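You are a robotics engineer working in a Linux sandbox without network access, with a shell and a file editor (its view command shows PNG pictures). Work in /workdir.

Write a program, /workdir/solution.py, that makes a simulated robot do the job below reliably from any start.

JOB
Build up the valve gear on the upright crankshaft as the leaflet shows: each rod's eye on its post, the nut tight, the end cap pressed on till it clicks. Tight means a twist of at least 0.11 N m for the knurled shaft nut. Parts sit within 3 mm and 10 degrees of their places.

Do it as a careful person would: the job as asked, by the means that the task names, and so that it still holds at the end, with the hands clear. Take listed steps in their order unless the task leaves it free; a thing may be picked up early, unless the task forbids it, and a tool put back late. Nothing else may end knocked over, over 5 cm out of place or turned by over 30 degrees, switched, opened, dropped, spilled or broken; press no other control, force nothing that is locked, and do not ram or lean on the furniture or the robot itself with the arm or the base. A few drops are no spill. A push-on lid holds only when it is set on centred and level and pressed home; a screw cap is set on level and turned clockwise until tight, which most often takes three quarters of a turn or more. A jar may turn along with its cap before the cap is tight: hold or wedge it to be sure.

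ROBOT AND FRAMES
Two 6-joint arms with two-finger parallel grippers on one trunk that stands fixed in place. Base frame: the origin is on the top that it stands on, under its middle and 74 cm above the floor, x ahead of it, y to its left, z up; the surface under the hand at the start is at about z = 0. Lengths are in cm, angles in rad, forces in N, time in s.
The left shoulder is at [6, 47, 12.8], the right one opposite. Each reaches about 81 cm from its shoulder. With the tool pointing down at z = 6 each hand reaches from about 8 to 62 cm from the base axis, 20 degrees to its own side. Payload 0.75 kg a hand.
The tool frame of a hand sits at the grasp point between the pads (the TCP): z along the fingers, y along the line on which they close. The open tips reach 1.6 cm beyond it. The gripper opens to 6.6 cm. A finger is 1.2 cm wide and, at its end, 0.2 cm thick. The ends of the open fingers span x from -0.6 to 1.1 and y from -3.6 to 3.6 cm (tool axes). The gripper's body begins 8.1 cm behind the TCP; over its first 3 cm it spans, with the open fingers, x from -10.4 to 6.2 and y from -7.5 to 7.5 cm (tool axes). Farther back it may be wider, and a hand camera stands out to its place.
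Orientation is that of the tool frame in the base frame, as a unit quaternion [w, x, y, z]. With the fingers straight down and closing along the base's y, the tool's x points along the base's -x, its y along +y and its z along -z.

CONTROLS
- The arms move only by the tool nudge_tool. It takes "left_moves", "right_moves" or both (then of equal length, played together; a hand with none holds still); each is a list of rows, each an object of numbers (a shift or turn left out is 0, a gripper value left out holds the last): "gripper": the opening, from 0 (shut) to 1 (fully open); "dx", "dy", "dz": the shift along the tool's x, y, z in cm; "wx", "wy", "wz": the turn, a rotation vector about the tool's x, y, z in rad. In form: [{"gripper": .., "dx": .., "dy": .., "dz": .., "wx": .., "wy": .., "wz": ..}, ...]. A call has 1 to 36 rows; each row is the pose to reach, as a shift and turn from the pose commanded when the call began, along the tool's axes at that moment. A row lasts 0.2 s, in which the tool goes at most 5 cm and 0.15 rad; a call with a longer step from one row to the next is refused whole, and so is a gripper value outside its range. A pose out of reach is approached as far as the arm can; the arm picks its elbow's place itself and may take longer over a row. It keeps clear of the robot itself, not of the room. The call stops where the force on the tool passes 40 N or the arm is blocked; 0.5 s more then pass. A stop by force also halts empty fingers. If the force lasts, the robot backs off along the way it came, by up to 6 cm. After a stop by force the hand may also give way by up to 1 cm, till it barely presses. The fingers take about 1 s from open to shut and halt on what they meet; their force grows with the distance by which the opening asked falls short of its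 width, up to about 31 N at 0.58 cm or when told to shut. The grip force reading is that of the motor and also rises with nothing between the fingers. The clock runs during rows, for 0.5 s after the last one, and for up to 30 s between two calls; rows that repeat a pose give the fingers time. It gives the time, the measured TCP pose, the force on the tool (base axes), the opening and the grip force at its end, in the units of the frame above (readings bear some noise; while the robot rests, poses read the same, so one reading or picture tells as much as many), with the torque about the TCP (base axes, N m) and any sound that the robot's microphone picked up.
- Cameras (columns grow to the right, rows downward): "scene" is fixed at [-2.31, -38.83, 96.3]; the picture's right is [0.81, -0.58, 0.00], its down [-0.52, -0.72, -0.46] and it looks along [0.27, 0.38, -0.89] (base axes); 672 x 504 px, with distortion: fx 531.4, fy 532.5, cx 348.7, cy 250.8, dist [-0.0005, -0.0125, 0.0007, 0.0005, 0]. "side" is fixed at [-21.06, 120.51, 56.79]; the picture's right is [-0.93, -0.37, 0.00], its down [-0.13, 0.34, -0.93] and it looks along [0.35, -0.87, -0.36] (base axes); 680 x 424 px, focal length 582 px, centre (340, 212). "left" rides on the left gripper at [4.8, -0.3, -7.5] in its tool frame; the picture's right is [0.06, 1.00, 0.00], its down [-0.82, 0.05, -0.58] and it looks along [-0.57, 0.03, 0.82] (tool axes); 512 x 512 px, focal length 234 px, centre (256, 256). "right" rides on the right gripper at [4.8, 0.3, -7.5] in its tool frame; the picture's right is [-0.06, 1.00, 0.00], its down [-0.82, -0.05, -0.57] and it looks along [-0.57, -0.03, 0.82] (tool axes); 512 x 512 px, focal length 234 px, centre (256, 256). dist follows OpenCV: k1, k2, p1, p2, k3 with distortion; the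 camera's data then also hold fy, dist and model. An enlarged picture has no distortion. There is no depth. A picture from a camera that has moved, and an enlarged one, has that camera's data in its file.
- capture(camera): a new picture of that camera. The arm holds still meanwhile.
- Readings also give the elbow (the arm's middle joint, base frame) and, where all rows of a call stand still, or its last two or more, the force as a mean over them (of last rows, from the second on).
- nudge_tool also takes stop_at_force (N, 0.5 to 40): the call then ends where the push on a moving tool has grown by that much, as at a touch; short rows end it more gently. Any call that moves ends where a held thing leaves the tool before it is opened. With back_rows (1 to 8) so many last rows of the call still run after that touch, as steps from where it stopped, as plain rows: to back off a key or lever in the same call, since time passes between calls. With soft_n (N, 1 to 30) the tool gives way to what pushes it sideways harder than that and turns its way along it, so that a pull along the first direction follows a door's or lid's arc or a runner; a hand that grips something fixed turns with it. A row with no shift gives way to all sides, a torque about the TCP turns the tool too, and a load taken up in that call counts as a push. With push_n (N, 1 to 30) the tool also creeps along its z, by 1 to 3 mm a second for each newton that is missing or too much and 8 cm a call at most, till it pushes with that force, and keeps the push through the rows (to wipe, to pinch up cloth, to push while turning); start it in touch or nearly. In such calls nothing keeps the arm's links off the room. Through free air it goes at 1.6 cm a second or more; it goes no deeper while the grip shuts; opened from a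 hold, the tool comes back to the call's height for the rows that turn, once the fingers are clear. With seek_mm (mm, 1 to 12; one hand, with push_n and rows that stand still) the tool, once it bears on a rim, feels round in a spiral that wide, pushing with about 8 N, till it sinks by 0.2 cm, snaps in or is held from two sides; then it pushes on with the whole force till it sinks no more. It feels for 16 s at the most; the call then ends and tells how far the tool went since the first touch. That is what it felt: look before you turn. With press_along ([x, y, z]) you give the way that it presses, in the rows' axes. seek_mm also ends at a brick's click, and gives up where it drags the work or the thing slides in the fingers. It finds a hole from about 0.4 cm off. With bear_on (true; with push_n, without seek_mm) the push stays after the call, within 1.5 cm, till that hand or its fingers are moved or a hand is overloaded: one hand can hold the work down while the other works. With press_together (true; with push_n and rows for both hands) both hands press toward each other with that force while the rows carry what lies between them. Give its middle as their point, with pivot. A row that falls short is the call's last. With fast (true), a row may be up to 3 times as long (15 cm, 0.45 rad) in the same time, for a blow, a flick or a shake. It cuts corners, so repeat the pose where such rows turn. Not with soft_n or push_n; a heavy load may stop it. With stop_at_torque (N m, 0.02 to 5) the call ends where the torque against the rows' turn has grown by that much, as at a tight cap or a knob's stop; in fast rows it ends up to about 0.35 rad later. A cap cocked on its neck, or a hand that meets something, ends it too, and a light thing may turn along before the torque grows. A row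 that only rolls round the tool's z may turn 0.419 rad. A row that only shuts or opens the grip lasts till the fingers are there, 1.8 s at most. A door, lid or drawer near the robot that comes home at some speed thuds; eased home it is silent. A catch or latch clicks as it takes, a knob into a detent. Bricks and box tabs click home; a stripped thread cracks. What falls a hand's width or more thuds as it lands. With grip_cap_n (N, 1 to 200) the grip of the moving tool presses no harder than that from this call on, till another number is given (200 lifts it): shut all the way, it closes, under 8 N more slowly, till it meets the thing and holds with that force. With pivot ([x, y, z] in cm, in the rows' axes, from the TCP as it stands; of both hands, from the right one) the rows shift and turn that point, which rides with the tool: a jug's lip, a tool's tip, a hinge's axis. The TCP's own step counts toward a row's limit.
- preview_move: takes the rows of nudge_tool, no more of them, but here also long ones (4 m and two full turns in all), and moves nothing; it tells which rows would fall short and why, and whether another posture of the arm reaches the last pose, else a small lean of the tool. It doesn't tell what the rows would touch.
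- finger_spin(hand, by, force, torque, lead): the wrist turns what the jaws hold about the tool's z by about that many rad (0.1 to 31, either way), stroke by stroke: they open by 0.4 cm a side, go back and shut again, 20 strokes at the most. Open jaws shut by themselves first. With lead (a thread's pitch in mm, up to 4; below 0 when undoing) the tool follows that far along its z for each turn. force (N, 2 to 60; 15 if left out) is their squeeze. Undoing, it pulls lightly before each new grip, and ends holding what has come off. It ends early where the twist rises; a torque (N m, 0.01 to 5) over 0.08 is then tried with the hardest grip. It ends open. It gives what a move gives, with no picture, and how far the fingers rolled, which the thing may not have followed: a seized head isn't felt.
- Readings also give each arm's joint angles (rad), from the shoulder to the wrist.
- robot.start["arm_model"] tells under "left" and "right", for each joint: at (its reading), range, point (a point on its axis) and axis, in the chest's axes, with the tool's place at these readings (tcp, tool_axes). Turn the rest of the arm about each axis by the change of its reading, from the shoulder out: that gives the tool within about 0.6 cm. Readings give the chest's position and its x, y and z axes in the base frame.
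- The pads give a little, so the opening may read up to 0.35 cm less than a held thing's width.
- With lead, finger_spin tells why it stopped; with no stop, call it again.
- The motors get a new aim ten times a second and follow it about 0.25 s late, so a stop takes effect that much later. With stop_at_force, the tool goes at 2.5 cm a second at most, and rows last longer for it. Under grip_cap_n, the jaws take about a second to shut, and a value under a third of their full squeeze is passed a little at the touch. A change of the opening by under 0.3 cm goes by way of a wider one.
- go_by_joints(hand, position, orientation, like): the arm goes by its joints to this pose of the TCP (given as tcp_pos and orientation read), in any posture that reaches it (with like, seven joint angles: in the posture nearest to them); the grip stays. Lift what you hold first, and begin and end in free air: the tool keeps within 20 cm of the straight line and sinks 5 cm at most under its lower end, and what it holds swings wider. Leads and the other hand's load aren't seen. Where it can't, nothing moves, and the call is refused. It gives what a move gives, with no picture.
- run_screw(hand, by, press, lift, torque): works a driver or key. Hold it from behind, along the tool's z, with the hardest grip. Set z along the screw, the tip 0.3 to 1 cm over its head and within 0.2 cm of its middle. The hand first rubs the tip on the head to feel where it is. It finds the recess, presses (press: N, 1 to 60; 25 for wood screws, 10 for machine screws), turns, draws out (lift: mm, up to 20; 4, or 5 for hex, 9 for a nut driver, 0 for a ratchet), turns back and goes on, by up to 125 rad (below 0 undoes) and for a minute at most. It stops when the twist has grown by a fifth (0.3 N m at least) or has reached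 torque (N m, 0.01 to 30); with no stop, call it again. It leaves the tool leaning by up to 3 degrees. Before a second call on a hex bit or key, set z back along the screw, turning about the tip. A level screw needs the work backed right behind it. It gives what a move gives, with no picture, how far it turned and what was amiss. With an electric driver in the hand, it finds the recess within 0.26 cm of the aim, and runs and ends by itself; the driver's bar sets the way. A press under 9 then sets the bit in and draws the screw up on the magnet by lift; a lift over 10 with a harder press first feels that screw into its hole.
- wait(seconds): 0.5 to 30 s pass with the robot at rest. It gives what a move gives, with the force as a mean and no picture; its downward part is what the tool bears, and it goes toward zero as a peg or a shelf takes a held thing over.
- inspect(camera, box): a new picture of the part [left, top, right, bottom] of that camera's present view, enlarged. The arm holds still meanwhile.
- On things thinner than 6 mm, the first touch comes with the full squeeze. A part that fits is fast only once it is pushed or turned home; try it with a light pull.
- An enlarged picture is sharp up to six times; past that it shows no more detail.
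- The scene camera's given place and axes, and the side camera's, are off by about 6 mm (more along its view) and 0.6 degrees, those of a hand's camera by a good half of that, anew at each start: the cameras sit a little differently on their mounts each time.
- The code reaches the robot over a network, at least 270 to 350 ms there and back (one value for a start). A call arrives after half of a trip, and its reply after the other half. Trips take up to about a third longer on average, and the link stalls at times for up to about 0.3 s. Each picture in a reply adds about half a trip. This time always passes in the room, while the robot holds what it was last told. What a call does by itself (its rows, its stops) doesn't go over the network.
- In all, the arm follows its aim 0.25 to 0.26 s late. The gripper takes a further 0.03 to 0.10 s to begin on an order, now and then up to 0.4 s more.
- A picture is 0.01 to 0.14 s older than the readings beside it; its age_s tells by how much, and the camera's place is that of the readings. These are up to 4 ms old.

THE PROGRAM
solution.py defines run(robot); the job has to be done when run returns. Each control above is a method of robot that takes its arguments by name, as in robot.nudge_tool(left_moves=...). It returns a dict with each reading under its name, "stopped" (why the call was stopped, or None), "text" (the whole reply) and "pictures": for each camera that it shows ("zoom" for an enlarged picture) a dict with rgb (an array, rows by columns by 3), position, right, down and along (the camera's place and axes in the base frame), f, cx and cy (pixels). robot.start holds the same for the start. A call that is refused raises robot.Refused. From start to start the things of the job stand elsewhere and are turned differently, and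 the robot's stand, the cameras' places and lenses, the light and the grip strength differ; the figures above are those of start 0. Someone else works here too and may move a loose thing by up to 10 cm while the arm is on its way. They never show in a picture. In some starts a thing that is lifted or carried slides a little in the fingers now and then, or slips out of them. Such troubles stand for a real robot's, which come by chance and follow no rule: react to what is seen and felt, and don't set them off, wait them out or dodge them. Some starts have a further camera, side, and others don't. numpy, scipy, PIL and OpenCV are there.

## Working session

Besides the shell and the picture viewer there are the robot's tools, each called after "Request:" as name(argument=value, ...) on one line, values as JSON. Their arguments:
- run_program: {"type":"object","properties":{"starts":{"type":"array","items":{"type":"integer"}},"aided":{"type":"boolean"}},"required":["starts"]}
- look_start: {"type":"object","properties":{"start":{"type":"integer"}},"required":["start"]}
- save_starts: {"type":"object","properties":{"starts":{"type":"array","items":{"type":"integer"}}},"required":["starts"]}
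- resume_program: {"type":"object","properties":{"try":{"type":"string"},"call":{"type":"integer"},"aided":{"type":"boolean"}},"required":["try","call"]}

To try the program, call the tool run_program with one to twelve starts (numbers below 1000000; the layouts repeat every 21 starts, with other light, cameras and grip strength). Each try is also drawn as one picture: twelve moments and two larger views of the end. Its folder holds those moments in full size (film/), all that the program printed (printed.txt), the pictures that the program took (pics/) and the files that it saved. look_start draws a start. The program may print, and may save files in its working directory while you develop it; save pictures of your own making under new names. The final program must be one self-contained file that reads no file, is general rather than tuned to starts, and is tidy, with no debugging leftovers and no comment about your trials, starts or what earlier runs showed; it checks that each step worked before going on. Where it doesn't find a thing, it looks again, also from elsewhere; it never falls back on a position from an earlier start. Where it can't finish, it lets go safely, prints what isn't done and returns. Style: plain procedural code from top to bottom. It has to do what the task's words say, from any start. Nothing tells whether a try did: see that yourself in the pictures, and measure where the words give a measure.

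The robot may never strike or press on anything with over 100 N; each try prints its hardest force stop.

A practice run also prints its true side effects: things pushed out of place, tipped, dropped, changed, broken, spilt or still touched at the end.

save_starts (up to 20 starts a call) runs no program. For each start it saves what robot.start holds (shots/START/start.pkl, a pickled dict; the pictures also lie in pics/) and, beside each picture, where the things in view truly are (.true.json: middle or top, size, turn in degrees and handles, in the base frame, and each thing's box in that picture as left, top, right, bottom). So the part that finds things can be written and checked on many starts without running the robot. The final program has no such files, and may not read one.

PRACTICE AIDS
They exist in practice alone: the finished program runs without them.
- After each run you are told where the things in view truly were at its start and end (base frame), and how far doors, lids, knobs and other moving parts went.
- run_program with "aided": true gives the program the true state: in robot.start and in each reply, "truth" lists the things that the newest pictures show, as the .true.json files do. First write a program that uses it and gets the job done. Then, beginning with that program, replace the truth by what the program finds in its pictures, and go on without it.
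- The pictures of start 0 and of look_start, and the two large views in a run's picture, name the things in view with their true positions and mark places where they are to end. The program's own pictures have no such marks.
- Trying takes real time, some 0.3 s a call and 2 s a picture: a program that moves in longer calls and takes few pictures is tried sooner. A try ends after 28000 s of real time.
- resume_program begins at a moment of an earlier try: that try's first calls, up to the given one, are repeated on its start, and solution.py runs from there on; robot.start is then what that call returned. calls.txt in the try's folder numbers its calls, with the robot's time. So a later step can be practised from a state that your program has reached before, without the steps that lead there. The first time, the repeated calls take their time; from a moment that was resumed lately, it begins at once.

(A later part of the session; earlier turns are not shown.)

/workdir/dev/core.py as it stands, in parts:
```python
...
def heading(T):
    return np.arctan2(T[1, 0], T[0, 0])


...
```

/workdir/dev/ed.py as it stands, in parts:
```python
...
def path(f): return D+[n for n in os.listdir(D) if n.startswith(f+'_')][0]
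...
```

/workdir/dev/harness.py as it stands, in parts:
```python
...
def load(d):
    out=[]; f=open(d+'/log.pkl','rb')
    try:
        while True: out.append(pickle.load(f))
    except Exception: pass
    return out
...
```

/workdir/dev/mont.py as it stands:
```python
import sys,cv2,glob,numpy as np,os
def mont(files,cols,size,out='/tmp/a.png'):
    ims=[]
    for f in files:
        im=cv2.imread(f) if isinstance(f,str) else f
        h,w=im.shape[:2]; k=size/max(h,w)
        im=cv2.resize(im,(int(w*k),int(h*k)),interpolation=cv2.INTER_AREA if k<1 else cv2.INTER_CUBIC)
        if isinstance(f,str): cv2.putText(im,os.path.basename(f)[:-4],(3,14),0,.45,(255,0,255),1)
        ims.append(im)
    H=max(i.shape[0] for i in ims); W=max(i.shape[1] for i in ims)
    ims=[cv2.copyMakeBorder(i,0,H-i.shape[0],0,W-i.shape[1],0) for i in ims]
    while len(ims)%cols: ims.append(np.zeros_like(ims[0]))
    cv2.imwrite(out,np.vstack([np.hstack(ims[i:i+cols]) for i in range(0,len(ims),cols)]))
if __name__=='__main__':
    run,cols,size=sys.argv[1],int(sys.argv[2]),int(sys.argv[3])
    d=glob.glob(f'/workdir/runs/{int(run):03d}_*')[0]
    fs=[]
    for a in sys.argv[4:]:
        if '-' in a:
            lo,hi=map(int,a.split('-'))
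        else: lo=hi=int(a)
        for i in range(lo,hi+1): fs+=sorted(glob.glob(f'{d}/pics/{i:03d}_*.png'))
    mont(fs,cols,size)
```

```bash
cd /workdir; cat dev/src/g_survey.py dev/src/e_travel.py
```

```text
# ---------------------------------------------------------------- finding and measuring the parts

def flat_scores(picture, model, T):
    """For each turn of a part about its axis, in steps of 3 degrees, how clearly the picture has the bore's flat there."""
    a, radii = np.radians(np.arange(0, 360, 3)), np.arange(0.42, 0.7, 0.01)
    points = np.stack([np.outer(np.cos(a), radii), np.outer(np.sin(a), radii), np.full((120, len(radii)), model["height"])], -1)
    view = np.log(tones_at(picture, apply(T, points), 1.4))
    slope = norm(np.gradient(view, axis=1), axis=2)
    slope = slope / (slope.max(1, keepdims=True) + 0.02)
    span = np.arange(-11, 12)
    columns = np.rint((BORE_FLAT / np.cos(np.radians(3 * span)) - 0.42) / 0.01).astype(int)
    rows = (np.arange(120)[:, None] + 60 + span) % 120
    return (slope[rows, columns] - slope[:, 18:23].max(1)[rows]).mean(1)


def measure(picture, camera, name, guess, span, turns, prior, covered=None, about_ring=False):
    """Searches round a guess for a part, up to span away and at the given turns; returns its pose and score."""
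    model = PARTS[name]
    local, centre = inv(guess) @ camera, np.r_[(0, 0) if about_ring else model["centre"], model["height"]]
    size = 160
    cell = max(2.2 * (span + model["radius"] + 3 * about_ring) / size, 0.04)
    spectrum = smooth_spectrum(plan_view(picture, local, centre, size, cell, covered), max(0.7, 0.05 / cell))
    ticks = (np.arange(size) - size // 2) * cell
    near = np.hypot(*np.meshgrid(ticks, ticks)) <= span
    found = []
    for yaw in [0] if model["even"] else turns:
        place = pose(centre) @ upright(0, 0, 0, yaw) @ pose(-centre)
        scores = match_map(spectrum, model, local, centre, place, cell) * near
        row, column = np.unravel_index(scores.argmax(), scores.shape)
        found.append((scores.max(), shifted(place, (ticks[column], ticks[row], 0))))
    T = inv(local) @ max(found, key=lambda f: f[0])[1]
    scale = picture["f"] / T[2, 3]
    step = max(0.04, 5 / scale)
    T, score, _ = fit([picture], model, T, np.clip(0.1 * scale, 4, 14), step, prior, covered, 2.0)
    if model["keyed"] and not model["centre"].any() and len(turns) > 12:
        T = T @ upright(0, 0, 0, np.radians(3 * flat_scores(picture, model, T).argmax()))
    T, score, _ = fit([picture], model, T, 4, step, prior, covered)
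    return camera @ T, score


def likeness(picture, camera, name, T, covered):
    """How well the picture has both a part's outline and its inner marks, in their place and direction."""
    model, local, size, cell = PARTS[name], inv(T) @ camera, 160, 0.07
    centre = np.r_[model["centre"], model["height"]]
    spectrum = smooth_spectrum(plan_view(picture, local, centre, size, cell, covered), 0.5)
    with_edges = lambda which: {**model, "solids": [(*solid[:3], which) for solid in model["solids"]]}
    halves = ({**model, "marks": []}, with_edges("")) if model["marks"] else (with_edges("tb"), with_edges("s"))
    shares = [match_map(spectrum, half, local, centre, np.eye(4), cell)[size // 2, size // 2] for half in halves]
    return np.sqrt(np.maximum(shares, 0).prod())


def colour_of(picture, camera, name, T):
    model = PARTS[name]
    points = around((*model["centre"], 0.7 * model["height"]), model["face"])
    points = grid(np.linspace(2.4, 4.6, 6), [-0.15, 0.15], [0.8]) if model["length"] else points
    r, g, b = np.median(tones_at(picture, apply(inv(camera) @ T, points)[None], 0.7)[0], 0) - 25
    if g > 1.25 * r + 8:
        return "green"
    return "glare" if min(r, g) > 220 else "gold" if r - b > 0.19 * (r + b) + 8 else "dark" if r < 70 else "grey"


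def has_own_colour(picture, camera, name, T):
    return colour_of(picture, camera, name, T) in PARTS[name]["colours"]


def tumbled_at(name, place, yaw, over):
    """The pose of a part that lies on place, tipped over by that angle with its top toward yaw."""
    T = pose(place, about_z(yaw) @ about_y(over)) @ pose(-middle(name, np.eye(4)))
    return shifted(T, UP * (place[2] - lowest_point(name, T)))


def posture_maps(picture, camera, covered, name, place, size, cell):
    """For each angle by which a part may be tipped: the poses tried and, at each shift from place, the best one's
    number and the length of the picture's edges that it explains."""
    plane = place + UP * 0.8
    spectrum = smooth_spectrum(plan_view(picture, camera, plane, size, cell, covered), max(0.7, 0.07 / cell))
    for over in (0, 0.35, 0.8, 1.22, 1.57, 1.91, 2.35, 2.8, np.pi):
        poses = [tumbled_at(name, place, yaw, over) for yaw in np.radians(np.arange(0, 360, 15 if 0 < over < 3 else 360))]
        fields = [stamp(TUMBLED[name], camera, plane, T, size, cell) for T in poses]
        scores = np.array([fft.ifft2(spectrum * np.conj(fft.fft2(field))).real - 0.2 * np.count_nonzero(field) for field in fields])
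        yield poses, scores.argmax(0), scores.max(0) * cell


def right_way_round(picture, camera, name, T):
    """Of the two poses that give the same outline: the flywheel is alike on both faces, the coupling has pins on its top."""
    other = T @ pose(UP * PARTS[name]["height"], HEAD_DOWN)
    if name == "coupling":
        facing, away = sorted((T, other), key=lambda T: -T[:3, 2] @ (camera[:3, 3] - middle(name, T)))
        r, _, b = tones_at(picture, apply(inv(camera) @ facing, ring(0, 0, 1.225, 1.0, 0.05)[0])[None], 1.4)[0].T
        warmth = np.log(r / b)
        return facing if np.percentile(warmth, 96) - np.median(warmth) > 0.15 else away
    return other if name == "flywheel" and T[2, 2] < 0 else T


def posture_of(picture, camera, covered, name, place, span):
    """Searches round a place on the table for a round part in any posture. Takes the one that explains the most edges, with a
    bias toward those in which a part rests by itself; returns it and the share of its edges seen in their weakest direction."""
    model, size = TUMBLED[name], 128
    cell = 2.1 * (span + PARTS[name]["radius"] + 0.4) / size
    ticks, found = (np.arange(size) - size // 2) * cell, []
    near, scale = np.hypot(*np.meshgrid(ticks, ticks)) <= span, picture["f"] / norm(camera[:3, 3] - place)
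    for poses, best, scores in posture_maps(picture, camera, covered, name, place, size, cell):
        row, column = np.unravel_index(np.where(near, scores, -np.inf).argmax(), scores.shape)
        T = inv(camera) @ shifted(poses[best[row, column]], (ticks[column], ticks[row], 0))
        T = camera @ fit([picture], model, T, np.clip(0.15 * scale, 4, 14), 0.08, (0.3, 0.3, 0.3, 0.15, 0.15, 0.01), covered)[0]
        field = stamp(model, camera, middle(name, T), T, 160, 0.05)
        view = fft.ifft2(smooth_spectrum(plan_view(picture, camera, middle(name, T), 160, 0.05, covered), 0.5))
        shares, ways = (fft.ifftshift(view) * np.conj(field)).real[field != 0], field[field != 0]
        least = min(np.average(np.r_[shares, 0], weights=np.r_[abs(ways + way) ** 8, 1]) for way in (1, 1j, -1, -1j))
        explained = (shares - 0.3).sum() * (1.25 if abs(np.sin(2 * tilt(T))) < 0.25 else 1)
        found.append((explained if least > 0.15 else least - 1000, T, least))
    _, T, share = max(found, key=lambda f: f[0])
    return right_way_round(picture, camera, name, T), share


def parts_left():
    return [name for name, _ in STEPS[state["built"]:]]


def sheaves_left():
    return [name for name in parts_left() if name in SHEAVES] or SHEAVES


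def kin_of(name):
    return SHEAVES if name in SHEAVES else (name,)


def wanted(name):
    """How many parts of this kind are still to be put on."""
    return sum(other in kin_of(name) for other in parts_left())


def renamed(item, name):
    """The same sheave, taken for one whose flat lies another way."""
    old, new = (complex(*PARTS[n]["centre"]) for n in (item["name"], name))
    return {**item, "name": name, "pose": item["pose"] @ upright(0, 0, 0, np.angle(old / new))}


def named_by_flat(picture, camera, item):
    """A sheave under the name that its flat and its colour bear out best."""
    def support(other):
        scores = flat_scores(picture, PARTS[other["name"]], inv(camera) @ other["pose"])
        return scores[np.arange(-3, 4)].max() + 0.2 * has_own_colour(picture, camera, other["name"], other["pose"])

    return max((renamed(item, name) for name in sheaves_left()), key=support)


def overlap(a, b):
    return any(gap_to_part(p["name"], p["pose"], middle(q["name"], q["pose"])[None, :2])[0] < 0.2 for p, q in ((a, b), (b, a)))


def floor_under(point):
    """The point below on the stand's plate, or else between the heights of the table and a tray's floor."""
    x, y, _ = apply(inv(state["stand"]), point)
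    return np.r_[point[:2], PLATE_TOP if -4.8 < x < 7.8 and abs(y) < 9.5 else 0.2]


def ring_candidates(picture, camera, covered, centre, half):
    """Places where the picture has the circles of some part, the clearest first."""
    size, cell, eye = 32 * int(half / 1.6 + 3), 0.1, camera[:3, 3]
    plane = floor_under(centre) + UP
    spectrum, found = smooth_spectrum(plan_view(picture, camera, plane, size, cell, covered), 0.6), []
    for name in [name for name in PARTS if name not in SHEAVES[1:] and wanted(name)]:
        z, *radii = PARTS[name]["rings"]
        scale = (eye[2] - plane[2]) / (eye[2] - plane[2] + 1 - z)
        scores = match_map(spectrum, {"solids": [], "marks": [(0, 0, r * scale, 0) for r in radii]}, camera, plane, pose(plane), cell)
        for row, column in zip(*np.nonzero((scores == ndimage.maximum_filter(scores, 15)) & (scores > 0.38))):
            ray = plane + np.array([column - size // 2, row - size // 2, 0]) * cell - eye
            floor = floor_under(eye + ray)[2]
            place = np.r_[(eye + ray * (floor + z - eye[2]) / ray[2])[:2], floor]
            found.append((scores[row, column] + PARTS[name]["lead"], name, place))
    return sorted(found, key=lambda f: -f[0])[:40]


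def doubts(item):
    """How often such a sighting has led to nothing."""
    name, place = item["name"], middle(item["name"], item["pose"])[:2]
    reach = 1.2 if PARTS[name]["length"] else PARTS[name]["radius"] + 0.2
    return sum(old["name"] == name and norm(middle(name, old["pose"])[:2] - place) < reach for old in state["doubted"])


def credit(item):
    """A sighting's score, less a little if better ones elsewhere account for all the parts of its kind."""
    better = sum(other["name"] in kin_of(item["name"]) and other["score"] > item["score"] and not overlap(other, item)
                 for other in state["loose"])
    return item["score"] - 0.12 * (better >= wanted(item["name"]))


def spot_parts(picture, camera, covered, centre, half):
    """The loose parts that a picture shows round centre."""
    found = []
    for promise, name, place in ring_candidates(picture, camera, covered, centre, half):
        model, is_rod = PARTS[name], PARTS[name]["length"] > 0
        if any(gap_to_part(other["name"], other["pose"], place[None, :2])[0] < 0 and credit(other) > promise + 0.1 for other in found):
            continue
        guess = pose(place - np.r_[model["centre"], 0] * (not is_rod))
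        T, _ = measure(picture, camera, name, guess, 0.5, np.radians(np.arange(0, 360, 5 if is_rod else 20)),
                       (0.3, 0.3, 0.25, 0.01, 0.01, 0.1), covered, is_rod)
        colour = colour_of(picture, camera, name, T)
        item = {"name": name, "pose": upright(*T[:3, 3], heading(T)), "sure": False}
        if name in SHEAVES:
            item = renamed(item, max(sheaves_left(), key=lambda other: colour in PARTS[other]["colours"]))
        match = likeness(picture, camera, name, T, covered) - 0.15 * (doubts(item) + (colour not in PARTS[item["name"]]["colours"]))
        if match > 0.45:
            found = with_part(found, {**item, "score": match + model["lead"]})
    return found


def spot_tumbled(picture, camera, covered, centre, half, name, known):
    """Things round centre, other than the known parts, that may be this round part in some posture."""
    size, cell, found = 32 * int(half / 1.6 + 2), 0.1, []
    scores = np.max([scores for _, _, scores in posture_maps(picture, camera, covered, name, floor_under(centre), size, cell)], 0)
    rows, columns = np.nonzero((scores == ndimage.maximum_filter(scores, 21)) & (scores > 0.8))
    aside = np.rint(ring(0, 0, (PARTS[name]["radius"] + 0.8) / cell, 0, 1)[0]).astype(int)
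    scores[rows, columns] -= 0.7 * scores[(rows[:, None] + aside[:, 1]) % size, (columns[:, None] + aside[:, 0]) % size].max(1)
    places = (np.c_[columns, rows] - size // 2)[np.argsort(-scores[rows, columns])] * cell + centre[:2]
    for other in known:
        places = places[gap_to_part(other["name"], other["pose"], places) > 0]
    for place in places[:6]:
        T, share = posture_of(picture, camera, covered, name, floor_under(np.r_[place, 0]), 0.8)
        item = {"name": name, "pose": T, "sure": False}
        score = share - 0.15 * (doubts(item) + (not has_own_colour(picture, camera, name, T)))
        print('hunch',name,place,'%.2f %.2f %.2f'%(share,score,tilt(T)))
        if score > 0.27 and not any(overlap(item, other) for other in known):
            found.append({**item, "score": score / 2, "stray": True})
    return found


def with_part(items, item):
    """The list with item in place of weaker sightings at its place."""
    if any(overlap(other, item) and (other["sure"], credit(other)) > (item["sure"], credit(item)) for other in items):
        return items
    return [other for other in items if not overlap(other, item)] + [item]


def forget(item):
    for kind in ("loose", "hunches"):
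        state[kind] = [other for other in state[kind] if other is not item]


def note_clutter(picture, camera, covered, centre, half):
    """Notes where on the table the picture shows edges: rims, parts and other things that lie there."""
    size, cell, centre = int(half / 0.125) * 2, 0.125, np.r_[centre[:2], 0.8]
    rows, columns = np.nonzero(abs(plan_view(picture, camera, centre, size, cell, covered)) > 0.75)
    old = state["clutter"]
    seen = apply(inv(camera), np.c_[old, np.full(len(old), centre[2])])
    renewed = inside(picture, pixels(picture, seen)) & ~covered(seen) & (abs(old - centre[:2]).max(1) < half)
    state["clutter"] = np.vstack([old[~renewed], (np.c_[columns, rows] - size // 2) * cell + centre[:2]])


def rims_beside(picture, camera, covered, name, T):
    """Points on the long, sharp, straight edges beside a round part: the rims of trays and of the stand's plate."""
    size, cell, centre, turns = 260, 0.05, np.r_[middle(name, T)[:2], RIM_TOP], np.radians(np.arange(180))
    field = plan_view(picture, camera, centre, size, cell, covered)
    rows, columns = np.nonzero(abs(field) > 0.15)
    at, value = columns + 1j * rows - size // 2 * (1 + 1j), field[rows, columns]
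    keep = abs(at) * cell > PARTS[name]["radius"]
    at, value = at[keep], value[keep]
    agreeing = [(value * np.exp(-2j * a)).real > 0.95 * abs(value) for a in turns]
    turned = [at[use] * np.exp(-1j * a) for a, use in zip(turns, agreeing)]
    lengths = np.array([np.bincount(np.rint(p.real).astype(int) + size, abs(value[use]) * cell, 2 * size)
                        for p, use in zip(turned, agreeing)], float)
    lengths -= ndimage.uniform_filter1d(lengths, 9, axis=1)
    points = np.zeros(0)
    for i, j in zip(*np.nonzero((lengths == ndimage.maximum_filter(lengths, (15, 5))) & (lengths > 1.2))):
        along = turned[i].imag[abs(turned[i].real - (j - size)) < 1]
        if abs(j - size) * cell > PARTS[name]["radius"] - 0.1 and len(np.unique(along // 4)) * 4 * cell > 4.9:
            points = np.r_[points, (j - size + 1j * np.arange(*np.percentile(along, [2, 98]), 3)) * np.exp(1j * turns[i]) * cell]
    return np.c_[points.real, points.imag, np.zeros(len(points))] + centre


def may_be(item, name):
    """A sheave that has not been seen upright from close by may be any sheave."""
    return item["name"] == name or name in SHEAVES and item["name"] in SHEAVES and (not item["sure"] or tilt(item["pose"]) > 0)


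def unaccounted(name):
    """Whether more parts of this kind are still to be put on than have been sighted."""
    return wanted(name) > sum(item["name"] in kin_of(name) for item in state["loose"] + state["hunches"])


def overlook(target, turned=0.0, sought=None, half=14):
    """Brings a hand's camera over a place on the table and notes what lies round it, or one sought part in any posture."""
    views = []
    for hand in HANDS:
        for lean in (0, 0.2, -0.25, 0.4, -0.5, 0.6):
            for roll_by in (0, 0.8, -0.8):
                q = viewpoint(hand, target, 32, lean, roll_by + turned, 0, 0.12)
                if q is not None and clearance(hand, q, floor=15) > 2.5:
                    views.append((abs(lean) + 0.1 * abs(roll_by) + 0.01 * norm(target - SHOULDER[hand]), hand, q))
    if not views:
        return
    _, hand, q = min(views, key=lambda view: view[0])
    make_way(hand)
    if state[hand]["width"] < FULL_OPENING - 0.3:
        grip(hand, FULL_OPENING)
    if not gets_to(hand, q):
        return
    view = photograph(hand, around(target, half), 1.0), camera_pose(hand), behind_work(hand)
    note_clutter(*view, target, half)
    items = spot_parts(*view, target, half)
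    for item in items:
        if sought is None or may_be(item, sought) or unaccounted(item["name"]):
            stray = sought is not None and not any(overlap(item, other) and not other.get("stray") for other in state["loose"])
            state["loose"] = with_part(state["loose"], {**item, "stray": stray})
    known = [item for item in state["loose"] if item["score"] > 0.55] + [item for item in items if item["score"] > 0.72]
    if sought in TUMBLED and not any(item["name"] == sought and item.get("stray") for item in known):
        state["hunches"] += spot_tumbled(*view, target, half, sought, known)
    note_survey(hand,view,target,items+state["hunches"])


def table_places(shift=0.0):
    """Places from which the pictures cover all that the hands can reach."""
    return [np.array([x - shift, y + shift, 0.5]) for row, y in enumerate(np.arange(-33.5, 39, 18)) for x in (15, 33, 51)[::(-1) ** row]]


def best_sighting(name):
    """The likeliest loose part of that name; one that has gone astray comes first, as it may lie on another."""
    items = [item for item in state["loose"] + state["hunches"] if may_be(item, name)]
    return max(items, key=lambda item: (item.get("stray", False), item["name"] == name, item["score"]), default=None)


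def plan_search(lost=None):
    """Plans where to look for a part: round the place where one went astray, then everywhere, twice."""
    shifts = () if lost is None else ((0, 0), (9, 9), (-9, 9), (-9, -9), (9, -9))
    state.update(lost=lost, leads=[(np.r_[lost[:2] + shift, 0.5], 0) for shift in shifts],
                 rounds=[(place, turned) for turned, shift in ((1.0, 0), (-1.0, 6)) for place in table_places(shift)])


def find(name):
    """A sighting of a loose part; where one is lacking, goes on with the search."""
    while not best_sighting(name) or state["leads"] and unaccounted(name):
        if not state["rounds"]:
            raise Missing("the %s is not found within reach" % name)
        state["mishap"] = True
        overlook(*(state["leads"] or state["rounds"]).pop(0), name)
    return best_sighting(name)

# ---------------------------------------------------------------- keeping clear of things

TRAVEL_HEIGHT = 25.0


def grid(xs, ys, zs):
    return np.stack(np.meshgrid(xs, ys, zs), -1).reshape(-1, 3)


HAND_BODY = np.vstack([grid([-2.2, 0.2, 2.7], np.linspace(-7.5, 7.5, 11), [-8.1, -11]),
                       grid([4.2, 6.2], [-1.5, 0, 1.5], [-6.8, -9.5]),
                       grid([-4, -6, -8.2, -10.4], [-2.6, -0.9, 0.9, 2.6], [-10, -14]),
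                       grid([-3.5, 0, 3.5], [-3.5, 0, 3.5], [-14, -17, -20, -23])])


def finger_points(opening):
    points = grid([-0.4, 0.9], [0, 0.5, 1], [TIP, 0.8, -0.2, -1.5, -3, -4.5, -6, -7.5])
    back = TIP - points[:, 2]
    points[:, 0] += np.sign(points[:, 0]) * 0.1 * back
    points[:, 1] = opening / 2 + 0.1 * back + points[:, 1] * (0.25 + 0.33 * back)
    return np.vstack([points, points * [1, -1, 1]])


def arm_points(hand, q, opening):
    T, elbow, wrist = links(hand, q + state[hand]["errors"][:6])
    forearm = wrist + np.outer(np.linspace(0, 1, 12), elbow - wrist) - 3.5 * UP
    own = [HAND_BODY, finger_points(opening)]
    if state[hand]["holds"]:
        own.append(outline_points(state[hand]["holds"], state[hand]["held"]))
    return np.vstack([apply(T, np.vstack(own)), forearm])


def pillars():
    """Upright cylinders (x, y, radius, bottom, top) round the stand, its rods, and the robot's mast and feet."""
    local = [(0, 0, 0.9, 0, STUD_TOP + 0.6), (0, 0, 3.0, SHAFT_FOOT, SHOULDER_TOP + 0.4), (0, 0, 2.2, 0, SHAFT_FOOT)]
    for x, y, top in POSTS.values():
        local += [(x * k, y * k, 0.9, top - 1 if k < 1 else 0, top + PIN_LENGTH) for k in (0.5, 0.75, 1)]
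    local = np.array(local)
    local[:, :2] = apply(state["stand"], np.c_[local[:, :2], local[:, 3]])[:, :2]
    return np.vstack([local, [(0, 0, 3.0, 0, 100), (0, 0, 6.2, 0, 9), (6, 47, 7.0, 0, 12), (6, -47, 7.0, 0, 12)]])


def clearance(hand, q, opening=FULL_OPENING, floor=None):
    """How far the arm stays from the stand, the mast, the leaflet, the walls and a given height, and its body from the trays."""
    points, around = arm_points(hand, q, opening), pillars()
    beside = np.hypot(points[:, :1] - around[:, 0], points[:, 1:2] - around[:, 1]) - around[:, 2]
    above = np.maximum(points[:, 2:] - around[:, 4], around[:, 3] - points[:, 2:])
    gaps = np.where((beside > 0) & (above > 0), np.hypot(beside, above), np.maximum(beside, above))
    x, y, z = apply(inv(state["leaflet"]), points).T
    leaflet = np.max([z * np.sin(LEAFLET_LEAN) - x * np.cos(LEAFLET_LEAN), -x, abs(y) - 21, z - 26.5], axis=0) - 0.6
    waist, shoulder = q[:2] + state[hand]["errors"][:2]
    elbow_out = 30 * np.sin(-shoulder) * np.sin(waist) + 5.5 * abs(np.cos(waist)) + 2 * abs(np.sin(waist))
    walls = min(points[:, 1].min() + 53, 2 * (8.6 - elbow_out) + 20 * (hand == "left"))
    gap = min(gaps.min(), leaflet.min(), walls, points[:len(HAND_BODY), 2].min() - 1.2)
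    return gap if floor is None else min(gap, points[:, 2].min() - floor)


def effort(a, b):
    return (abs(b - a) * [1.4, 1.4, 1.1, 1, 1, 0.6]).max() + 0.1 * abs(b - a).sum()


def some_posture(hand, start, goal, dice):
    """A random posture with the fingers more or less down, its waist and wrist roll between those of two others."""
    while True:
        waist, roll = (start + (goal - start) * np.clip(dice.uniform(-0.7, 1.7, 6), 0, 1))[[0, 5]]
        way = about_z(-SIDE[hand] * (waist + dice.normal(0, 0.05)))[:, 0]
        place = np.r_[(SHOULDER[hand] + dice.uniform(22, 55) * way)[:2], dice.uniform(9, 32)]
        q = solve(hand, hand_down(hand, place, np.arctan2(-way[1], -way[0]), dice.uniform(-0.4, 0.7)))
        if q is not None:
            return np.r_[q[:5], roll]


def route(hand, start, goal, margin=2.5):
    """Postures to go through, joint by joint, so that the arm keeps clear of things; None if there are none."""
    opening, dice = state[hand]["width"], state["dice"]
    room = lambda q: clearance(hand, q, opening, floor=2.5)
    tight = [(q, room(q)) for q in (start, goal)]

    def clear(a, b):
        count = int(effort(a, b) / 0.06) + 2
        for i in sorted(range(1, count + 1), key=lambda i: i * 0.618 % 1):
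            q = a + (b - a) * i / count
            if room(q) < min(margin, *(gap - 0.2 + 1.6 * margin * effort(end, q) for end, gap in tight)):
                return False
        return True

    def shortened(path):
        far = next(i for i in range(len(path) - 1, 0, -1) if i == 1 or clear(path[0], path[i]))
        return [path[far]] + (shortened(path[far:]) if far < len(path) - 1 else [])

    if clear(start, goal):
        return [goal]
    vias = sorted((some_posture(hand, start, goal, dice) for _ in range(150)), key=lambda q: effort(start, q) + effort(q, goal))
    for via in vias[:60]:
        if clear(start, via) and clear(via, goal):
            return [via, goal]
    trees = [[start]], [[goal]]
    for attempt in range(1200):
        grown, other, wish = trees[attempt % 2], trees[1 - attempt % 2], some_posture(hand, start, goal, dice)
        branch = min(grown, key=lambda path: effort(path[-1], wish))
        q = branch[-1] + (wish - branch[-1]) * min(1, dice.uniform(0.1, 0.8) / effort(branch[-1], wish))
        if clear(branch[-1], q):
            grown.append(branch + [q])
            meeting = min(other, key=lambda path: effort(path[-1], q))
            if clear(q, meeting[-1]):
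                return shortened((branch + [q] + meeting[::-1])[::1 - 2 * (attempt % 2)])
    return None


def travel(hand, goal):
    """Goes by a clear way to the joint readings goal; more gently with a part in the fingers, the arm stretched or little room."""
    roomy = route(hand, state[hand]["q"], goal)
    path = roomy or route(hand, state[hand]["q"], goal, 1.2)
    if path is None:
        raise Trouble("no clear way for the %s arm" % hand)
    for q in path:
        if state[hand]["holds"] or min(q[2], state[hand]["q"][2]) < 1.0 or not roomy:
            follow(hand, [q], 3.0 if roomy else 1.5)
        else:
            swing(hand, q)


def gets_to(hand, goal):
    """Tries to take an empty hand to the joint readings goal; returns whether it got there."""
    try:
        travel(hand, goal)
    except Trouble:
        swing(hand, state[hand]["q"])
        return False
    return True


def park(hand):
    home = hand_down(hand, (40, 37 * SIDE[hand], TRAVEL_HEIGHT), np.pi)
    if norm((tool_pose(hand) - home)[:3, 3]) > 4:
        travel(hand, solve(hand, home))


def make_way(hand):
    park(HANDS[1 - HANDS.index(hand)])
```

```bash
cd /workdir; cat dev/harness.py | head -120; python3 - <<'E'
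import pickle
d=pickle.load(open('dev/leaflets.pkl','rb'))
print(type(d), len(d))
for k in (list(d.items()) if isinstance(d,dict) else d)[:25]: print(str(k)[:200])
E
cat /tmp/r3.py | head -40; ls shots/0 shots/0/pics; cat dev/ed.py
```

```text
"""Development only: wraps the robot, logs every call to log.pkl, sends prints to out.txt."""
import sys, pickle, time, traceback, numpy as np
class Spy:
    limit=1200
    def __init__(s,robot):
        s._r=robot; s.Refused=robot.Refused; s.start=robot.start; s.log=[]; s.n=0
        s._f=open('log.pkl','wb'); s._put('start',{},robot.start)
    def _put(s,name,k,r):
        d={a:b for a,b in r.items() if a!='pictures'}
        d['pictures']={c:{a:b for a,b in p.items() if a!='rgb'} for c,p in r.get('pictures',{}).items()}
        pickle.dump((s.n,name,k,d),s._f); s._f.flush(); s.n+=1
    def __getattr__(s,name):
        f=getattr(s._r,name)
        def g(**k):
            if s.n>s.limit: raise SystemExit('call limit')
            r=f(**k); s._put(name,k,r); s.latest=r
            return r
        return g
class Stamp:
    def __init__(s,f,spy): s.f=f; s.spy=spy; s.nl=True
    def write(s,t):
        if s.nl and t.strip(): s.f.write(f'[{s.spy.n-1}] ')
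        s.f.write(t); s.nl=t.endswith('\n'); s.f.flush()
    def flush(s): pass
def wrap(fn,robot):
    np.set_printoptions(precision=3,suppress=True,linewidth=200)
    spy=Spy(robot); so=sys.stdout; sys.stdout=Stamp(open('out.txt','w'),spy); t0=time.time(); c0=time.process_time()
    try: fn(spy)
    except BaseException: print(traceback.format_exc()); so.write('CRASH '+traceback.format_exc()[-300:])
    finally: sys.stdout=so
    print('wall %.0f cpu %.0f'%(time.time()-t0,time.process_time()-c0))
def load(d):
    out=[]; f=open(d+'/log.pkl','rb')
    try:
        while True: out.append(pickle.load(f))
    except Exception: pass
    return out
def pics(d,want=None):
    import cv2,os,glob
    fs=sorted([f for f in glob.glob(d+'/pics/*.png') if not os.path.basename(f).startswith('000_')],key=lambda f:int(os.path.basename(f).split('_')[0]))
    out=[]; last=None; i=0
    for n,name,k,r in load(d):
        if 'left_tcp_pos' in r: last=r
        for c,p in r['pictures'].items():
            if n==0: f=f'{d}/pics/000_{c}.png'
            else:
                if i>=len(fs): break
                f=fs[i]; i+=1
            if want is not None and n not in want: continue
            if not os.path.exists(f): continue
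            p=dict(p); p['rgb']=cv2.imread(f)[:,:,::-1].copy(); p['n']=n; p['cam']=k.get('camera',c); p['read']=last; p['truth']=r.get('truth'); p['zoom']=c=='zoom'; p['file']=f
            out.append(p)
    return out
<class 'dict'> 21
(0, array([[ 9.99390827e-01,  3.48994967e-02,  0.00000000e+00,
         5.34000000e+01],
       [-3.48994967e-02,  9.99390827e-01,  0.00000000e+00,
        -6.50000000e+00],
       [ 0.00000000e+00,  
(1, array([[ 9.99390827e-01,  3.48994967e-02,  0.00000000e+00,
         5.27000000e+01],
       [-3.48994967e-02,  9.99390827e-01,  0.00000000e+00,
        -1.56000000e+01],
       [ 0.00000000e+00,  
(2, array([[ 9.99390827e-01, -3.48994967e-02,  0.00000000e+00,
         5.13000000e+01],
       [ 3.48994967e-02,  9.99390827e-01,  0.00000000e+00,
        -1.28000000e+01],
       [ 0.00000000e+00,  
(3, array([[  1. ,  -0. ,   0. ,  51.3],
       [  0. ,   1. ,   0. , -10. ],
       [  0. ,   0. ,   1. ,   0. ],
       [  0. ,   0. ,   0. ,   1. ]]))
(4, array([[  1.,  -0.,   0.,  52.],
       [  0.,   1.,   0., -17.],
       [  0.,   0.,   1.,   0.],
       [  0.,   0.,   0.,   1.]]))
(5, array([[  0.99756405,  -0.06975647,   0.        ,  50.6       ],
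       [  0.06975647,   0.99756405,   0.        , -10.7       ],
       [  0.        ,   0.        ,   1.        ,   0.        ],
 
(6, array([[  0.9945219 ,  -0.10452846,   0.        ,  54.1       ],
       [  0.10452846,   0.9945219 ,   0.        , -14.9       ],
       [  0.        ,   0.        ,   1.        ,   0.        ],
 
(7, array([[ 9.99390827e-01, -3.48994967e-02,  0.00000000e+00,
         5.27000000e+01],
       [ 3.48994967e-02,  9.99390827e-01,  0.00000000e+00,
        -8.60000000e+00],
       [ 0.00000000e+00,  
(8, array([[ 9.99390827e-01, -3.48994967e-02,  0.00000000e+00,
         5.27000000e+01],
       [ 3.48994967e-02,  9.99390827e-01,  0.00000000e+00,
        -9.30000000e+00],
       [ 0.00000000e+00,  
(9, array([[ 9.99390827e-01,  3.48994967e-02,  0.00000000e+00,
         5.27000000e+01],
       [-3.48994967e-02,  9.99390827e-01,  0.00000000e+00,
        -1.21000000e+01],
       [ 0.00000000e+00,  
(10, array([[  0.99756405,  -0.06975647,   0.        ,  49.9       ],
       [  0.06975647,   0.99756405,   0.        , -28.2       ],
       [  0.        ,   0.        ,   1.        ,   0.        ],

(11, array([[ 0.99756405, -0.06975647,  0.        , 47.1       ],
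       [ 0.06975647,  0.99756405,  0.        , -9.3       ],
       [ 0.        ,  0.        ,  1.        ,  0.        ],
       [ 0. 
(12, array([[ 9.99390827e-01, -3.48994967e-02,  0.00000000e+00,
         4.92000000e+01],
       [ 3.48994967e-02,  9.99390827e-01,  0.00000000e+00,
        -8.60000000e+00],
       [ 0.00000000e+00, 
(13, array([[ 9.99390827e-01, -3.48994967e-02,  0.00000000e+00,
         5.27000000e+01],
       [ 3.48994967e-02,  9.99390827e-01,  0.00000000e+00,
        -1.28000000e+01],
       [ 0.00000000e+00, 
(14, array([[ 9.99390827e-01,  3.48994967e-02,  0.00000000e+00,
         5.20000000e+01],
       [-3.48994967e-02,  9.99390827e-01,  0.00000000e+00,
        -2.05000000e+01],
       [ 0.00000000e+00, 
(15, array([[ 9.99390827e-01, -3.48994967e-02,  0.00000000e+00,
         5.20000000e+01],
       [ 3.48994967e-02,  9.99390827e-01,  0.00000000e+00,
        -9.30000000e+00],
       [ 0.00000000e+00, 
(16, array([[ 9.99390827e-01,  3.48994967e-02,  0.00000000e+00,
         5.13000000e+01],
       [-3.48994967e-02,  9.99390827e-01,  0.00000000e+00,
        -1.07000000e+01],
       [ 0.00000000e+00, 
(17, array([[ 1. , -0. ,  0. , 51.3],
       [ 0. ,  1. ,  0. , -7.2],
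       [ 0. ,  0. ,  1. ,  0. ],
       [ 0. ,  0. ,  0. ,  1. ]]))
(18, array([[ 0.99756405, -0.06975647,  0.        , 52.7       ],
       [ 0.06975647,  0.99756405,  0.        , -7.2       ],
       [ 0.        ,  0.        ,  1.        ,  0.        ],
       [ 0. 
(19, array([[ 1. , -0. ,  0. , 52.7],
       [ 0. ,  1. ,  0. , -9.3],
       [ 0. ,  0. ,  1. ,  0. ],
       [ 0. ,  0. ,  0. ,  1. ]]))
(20, array([[ 0.9945219 ,  0.10452846,  0.        , 50.6       ],
       [-0.10452846,  0.9945219 ,  0.        , -8.6       ],
       [ 0.        ,  0.        ,  1.        ,  0.        ],
       [ 0. 
import sys; sys.path.insert(0,'/workdir/dev')
from dv import *
import harness, core, dev_tools
def surveys(run):
    with open(run+'/surveys.pkl','rb') as f:
        while True:
            try: yield pickle.load(f)
            except EOFError: return
d,_=pickle.load(open('/workdir/runs/024_start39/state_step4.pkl','rb')); state.clear(); state.update(d)
state['doubted']=[dict(name='bronze rod',pose=upright(55.2,20.8,0.1,0.17))]
for s in list(surveys('/workdir/runs/026_start39'))[1:5]:
    h=s['hand']; state[h].update(q=s['q'],width=s['width'])
    print(s['n'],[(i['name'],round(i['score'],2),round(credit(i),2)) for i in spot_parts(s['pic'],s['cam'],behind_work(h),s['target'],14)])
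d,_=pickle.load(open('/workdir/runs/024_start39/state_step0.pkl','rb')); state.clear(); state.update(d); old=state['loose']; state['loose']=[]
for s in list(surveys('/workdir/runs/024_start39'))[:15]:
    h=s['hand']; state[h].update(q=s['q'],width=s['width'])
    for it in spot_parts(s['pic'],s['cam'],behind_work(h),s['target'],14): state['loose']=with_part(state['loose'],it)
for L in (old,state['loose']): print(sorted((i['name'],round(float(i['score']),2),i['pose'][:2,3].round().tolist()) for i in L))
shots/0:
pics
start.pkl

shots/0/pics:
000_left.json
000_left.png
000_left.true.json
000_right.json
000_right.png
000_right.true.json
000_scene.json
000_scene.png
000_scene.true.json
000_side.json
000_side.png
000_side.true.json
import os
D='/workdir/dev/src/'
def path(f): return D+[n for n in os.listdir(D) if n.startswith(f+'_')][0]
def sub(f,a,b,n=1):
    f=path(f); s=open(f).read(); assert s.count(a)==n,(f,a,s.count(a)); open(f,'w').write(s.replace(a,b))
def span(f,a,b,new):
    f=path(f); s=open(f).read(); i=s.index(a); j=s.index(b,i) if b else len(s); open(f,'w').write(s[:i]+new+s[j:])
```

```bash
cd /workdir; cat dev/dv.py; cat > /tmp/lf.py <<'E'
import sys; sys.path.insert(0,'/workdir/dev')
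from dv import *
import glob,os
for d in sorted(glob.glob('/workdir/runs/*/state_step0.pkl')):
    try: s,_=pickle.load(open(d,'rb'))
    except Exception as e: print(d,e); continue
    n=int(d.split('start')[1].split('/')[0])
    if 'leaflet' in s: print(d.split('/')[3],n%21,s['stand'][:2,3].round(1),round(heading(s['stand']),2),s['leaflet'][:2,3].round(1),round(np.degrees(heading(s['leaflet']))),(s['leaflet']-s['stand'])[:2,3].round(1))
E
python3 /tmp/lf.py | sort -k2,2n | awk '{print}' | head -100
```

```text
"""Development drawing helpers."""
from core import *
import pickle,json,glob,time,os,sys
from mont import mont
np.set_printoptions(precision=3,suppress=True,linewidth=200)
def draw(pic,model,T,step=0.1,covered=None,k=1,im=None,col=None):
    im=cv2.resize(pic['rgb'][:,:,::-1],None,fx=k,fy=k,interpolation=cv2.INTER_CUBIC).copy() if im is None else im
    c=crossings(pic,model,T,3,step,0.7,covered)
    if c is not None:
        P,u,n,off,g=c; o,w=nearest_edge(off,g,np.zeros(len(P)),0.8)
        for a,ww in zip(u,w): cv2.circle(im,tuple(int(v) for v in (((a+.5)*k-.5)*16)),14,col or ((0,255,0) if ww>.5 else (255,0,255)),-1,cv2.LINE_AA,4)
    return im
def label(im,t,y=14,col=(255,0,255)):
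    cv2.putText(im,t,(3,y),0,.5,col,1,cv2.LINE_AA); return im
def shot(n):
    r=pickle.load(open(f'/workdir/shots/{n}/start.pkl','rb')); th={}
    for f in glob.glob(f'/workdir/shots/{n}/pics/*.true.json'):
        for t in json.load(open(f))['things']: th[(t['name'],tuple(t['centre']))]=t
    return r,list(th.values())
class Fake:
    def __init__(s,r): s.start=r
from scipy.spatial import cKDTree
def all_edges(model,eye,step):
    pieces=[p for s in model['solids'] for p in outline(*s,eye,step)]
    for m in model['marks']: pieces.append(ring(*m[:4],step,*m[4:]) if np.ndim(m[0])==0 else line(*m,step))
    return np.vstack([p for p,_ in pieces])
def ba(views,make,par,free,sigs,step=0.06,psd=0.3):
    """views: dicts with pics, T, T0, prior, covered."""
    par=dict(par); K=len(free)
    for sig in sigs:
        H=np.eye(K)/psd**2; b=np.zeros(K); keep=[]; allw=[]
        for v in views:
            mk=v.get('make',make); model=mk(par); pert=[mk({**par,k:par[k]+1e-6}) for k in free]
            T=v['T']; eye=inv(T)[:3,3]; P0=all_edges(model,eye,step); tree=cKDTree(P0)
            disp=[all_edges(m,eye,step) for m in pert]; disp=np.array([(d-P0)/1e-6 if len(d)==len(P0) else 0*P0 for d in disp])
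            W=1/np.square(v['prior']); A=np.diag(W); B=np.zeros((6,K)); a=-W*to_vector(inv(v['T0'])@T); ws=[]
            for p in v['pics']:
                c=crossings(p,model,T,int(max(3,sig*2.5)),step,0.7,v.get('covered'))
                if c is None: continue
                P,u,n,off,g=c; idx=tree.query(P)[1]; C=apply(T,P); o,w=nearest_edge(off,g,np.zeros(len(P)),sig); allw.append(w); ws.append(w)
                q=np.c_[n,-(n*C[:,:2]).sum(1)/C[:,2]]*(p['f']/C[:,2:])@T[:3,:3]
                J=np.c_[q,np.cross(P,q)]; Jp=np.einsum('knd,nd->nk',disp[:,idx],q); k=w/(2*sig)**2
                A+=J.T@(J*k[:,None]); B+=J.T@(Jp*k[:,None]); a+=J.T@(k*o); H+=Jp.T@(Jp*k[:,None]); b+=Jp.T@(k*o)
            v['score']=np.concatenate(ws).mean() if ws else 0
            Ai=inv(A); H-=B.T@Ai@B; b-=B.T@Ai@a; keep.append((Ai,B,a))
        d=np.linalg.solve(H,b)
        for k,x in zip(free,d): par[k]+=x
        for v,(Ai,B,a) in zip(views,keep): v['T']=v['T']@to_pose(Ai@(a-B@d))
    sd=np.sqrt(np.diag(inv(H)))
    print('score %.3f'%np.concatenate(allw).mean(),' '.join(f'{k}={par[k]:.3f}({s:.3f})' for k,s in zip(free,sd)))
    return par
021_start210 0 [28.6  9.5] 0.0 [52.7 -7.2] -2 [ 24.1 -16.7]
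016_start1 1 [29.5  4.6] -0.01 [ 53.4 -15.6] -2 [ 23.9 -20.2]
021_start22 1 [29.4  4.7] 0.0 [ 53.4 -15.6] -2 [ 24.  -20.3]
022_start211 1 [29.3  4.7] -0.0 [ 53.4 -15.6] -2 [ 24.1 -20.3]
022_start43 1 [29.4  4.6] -0.0 [ 54.1 -15.6] -4 [ 24.7 -20.2]
016_start2 2 [28.   9.2] -0.01 [ 51.3 -13.5] 2 [ 23.3 -22.7]
022_start212 2 [28.9  9.7] 0.01 [ 49.9 -12.1] 0 [ 21.  -21.8]
016_start3 3 [28.9  9.5] 0.01 [51.3 -9.3] 0 [ 22.4 -18.8]
022_start213 3 [28.9  9.5] 0.01 [50.6 -9.3] 2 [ 21.7 -18.8]
019_start109 4 [28.7 -0.5] 0.02 [ 51.3 -17. ] 4 [ 22.6 -16.5]
022_start214 4 [28.6 -0.4] 0.02 [ 52. -17.] 2 [ 23.4 -16.6]
027_start46 4 [28.8 -0.4] 0.02 [ 52. -17.] 2 [ 23.2 -16.6]
016_start5 5 [28.8  9.7] 0.02 [ 51.3 -10.7] 6 [ 22.5 -20.4]
022_start215 5 [28.8  9.6] 0.02 [ 53.4 -10.7] 4 [ 24.6 -20.3]
027_start47 5 [28.8  9.6] 0.02 [47.1 29.2] 10 [18.3 19.6]
020_start6 6 [29.2  4.8] 0.01 [ 53.4 -14.2] 4 [ 24.2 -19. ]
022_start216 6 [29.1  4.8] 0.01 [ 50.6 -14.2] 0 [ 21.5 -19. ]
027_start48 6 [29.1  4.8] 0.01 [ 53.4 -14.2] 4 [ 24.3 -19. ]
016_start7 7 [28.7  9.8] 0.0 [52.7 -8.6] 2 [ 24.  -18.4]
022_start217 7 [28.7  9.7] -0.0 [52.7 -7.9] 0 [ 24.  -17.6]
022_start301 7 [28.6  9.7] -0.0 [52.  -8.6] 2 [ 23.4 -18.3]
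024_start28 7 [28.7  9.7] -0.0 [52.  -8.6] 2 [ 23.3 -18.3]
027_start49 7 [28.7  9.7] 0.0 [52.  -8.6] 2 [ 23.3 -18.3]
016_start8 8 [28.6  9.6] -0.0 [52.7 -9.3] 0 [ 24.1 -18.9]
022_start302 8 [28.5  9.6] -0.0 [52.  -9.3] 2 [ 23.5 -18.9]
024_start218 8 [28.5  9.5] -0.0 [52.  -9.3] 2 [ 23.5 -18.8]
027_start50 8 [28.5  9.6] -0.0 [52.  -9.3] 2 [ 23.5 -18.9]
020_start9 9 [29.1  9.6] -0.0 [ 52.7 -12.1] -2 [ 23.6 -21.7]
022_start303 9 [29.1  9.5] -0.0 [ 53.4 -12.8] -2 [ 24.3 -22.3]
024_start219 9 [29.   9.5] -0.0 [ 52.7 -12.8] -2 [ 23.7 -22.3]
027_start51 9 [29.1  9.5] -0.0 [ 52.7 -12.8] -2 [ 23.6 -22.3]
022_start304 10 [ 28.5 -10.4] 0.0 [ 50.6 -28.9] 6 [ 22.1 -18.5]
024_start220 10 [ 28.5 -10.3] 0.0 [ 49.9 -28.2] 6 [ 21.4 -17.9]
024_start31 10 [ 28.5 -10.3] 0.0 [ 50.6 -28.9] 4 [ 22.1 -18.6]
027_start52 10 [ 28.4 -10.2] 0.0 [ 49.2 -28.2] 4 [ 20.8 -18. ]
020_start11 11 [23.2  9.3] -0.01 [ 46.4 -10. ] 4 [ 23.2 -19.3]
024_start221 11 [23.2  9.3] -0.01 [46.4 -7.9] 6 [ 23.2 -17.2]
024_start305 11 [23.2  9.3] -0.01 [45.7 -9.3] 6 [ 22.5 -18.6]
027_start53 11 [23.3  9.3] -0.01 [ 46.4 -10. ] 4 [ 23.1 -19.3]
020_start12 12 [29.6  9.6] -0.01 [47.8 -7.9] -4 [ 18.2 -17.5]
024_start222 12 [29.5  9.6] -0.01 [49.2 -8.6] 0 [ 19.7 -18.2]
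027_start54 12 [29.5  9.5] -0.01 [49.9 -8.6] 0 [ 20.4 -18.1]
020_start13 13 [29.   9.9] -0.01 [ 52.7 -12.8] 2 [ 23.7 -22.7]
024_start223 13 [29.   9.9] -0.01 [ 52.  -12.8] 2 [ 23.  -22.7]
024_start307 13 [29.   9.9] -0.01 [ 50.6 -12.1] 2 [ 21.6 -22. ]
027_start55 13 [29.1  9.9] -0.01 [ 51.3 -12.8] 2 [ 22.2 -22.7]
024_start35 14 [29.1 -0.3] 0.0 [ 52.7 -20.5] -2 [ 23.6 -20.2]
027_start56 14 [29.  -0.4] 0.0 [ 52.7 -20.5] -2 [ 23.7 -20.1]
020_start15 15 [28.2  9.1] -0.01 [ 51.3 -10. ] 0 [ 23.1 -19.1]
020_start16 16 [28.9  9.6] 0.01 [ 51.3 -10.7] -2 [ 22.4 -20.3]
020_start17 17 [29.9  9.6] 0.01 [52.  -7.2] 2 [ 22.1 -16.8]
024_start39 18 [29.3  9.4] -0.01 [52.7 -7.2] 4 [ 23.4 -16.6]
027_start39 18 [29.4  9.4] -0.01 [52.7 -7.2] 4 [ 23.3 -16.6]
020_start19 19 [29.4  9.4] -0.02 [52.7 -8.6] 0 [ 23.3 -18. ]
019_start104 20 [29.3  9.4] -0.01 [51.3 -8.6] -4 [ 22. -18.]
020_start20 20 [29.3  9.3] -0.01 [51.3 -9.3] -2 [ 22.  -18.6]
```

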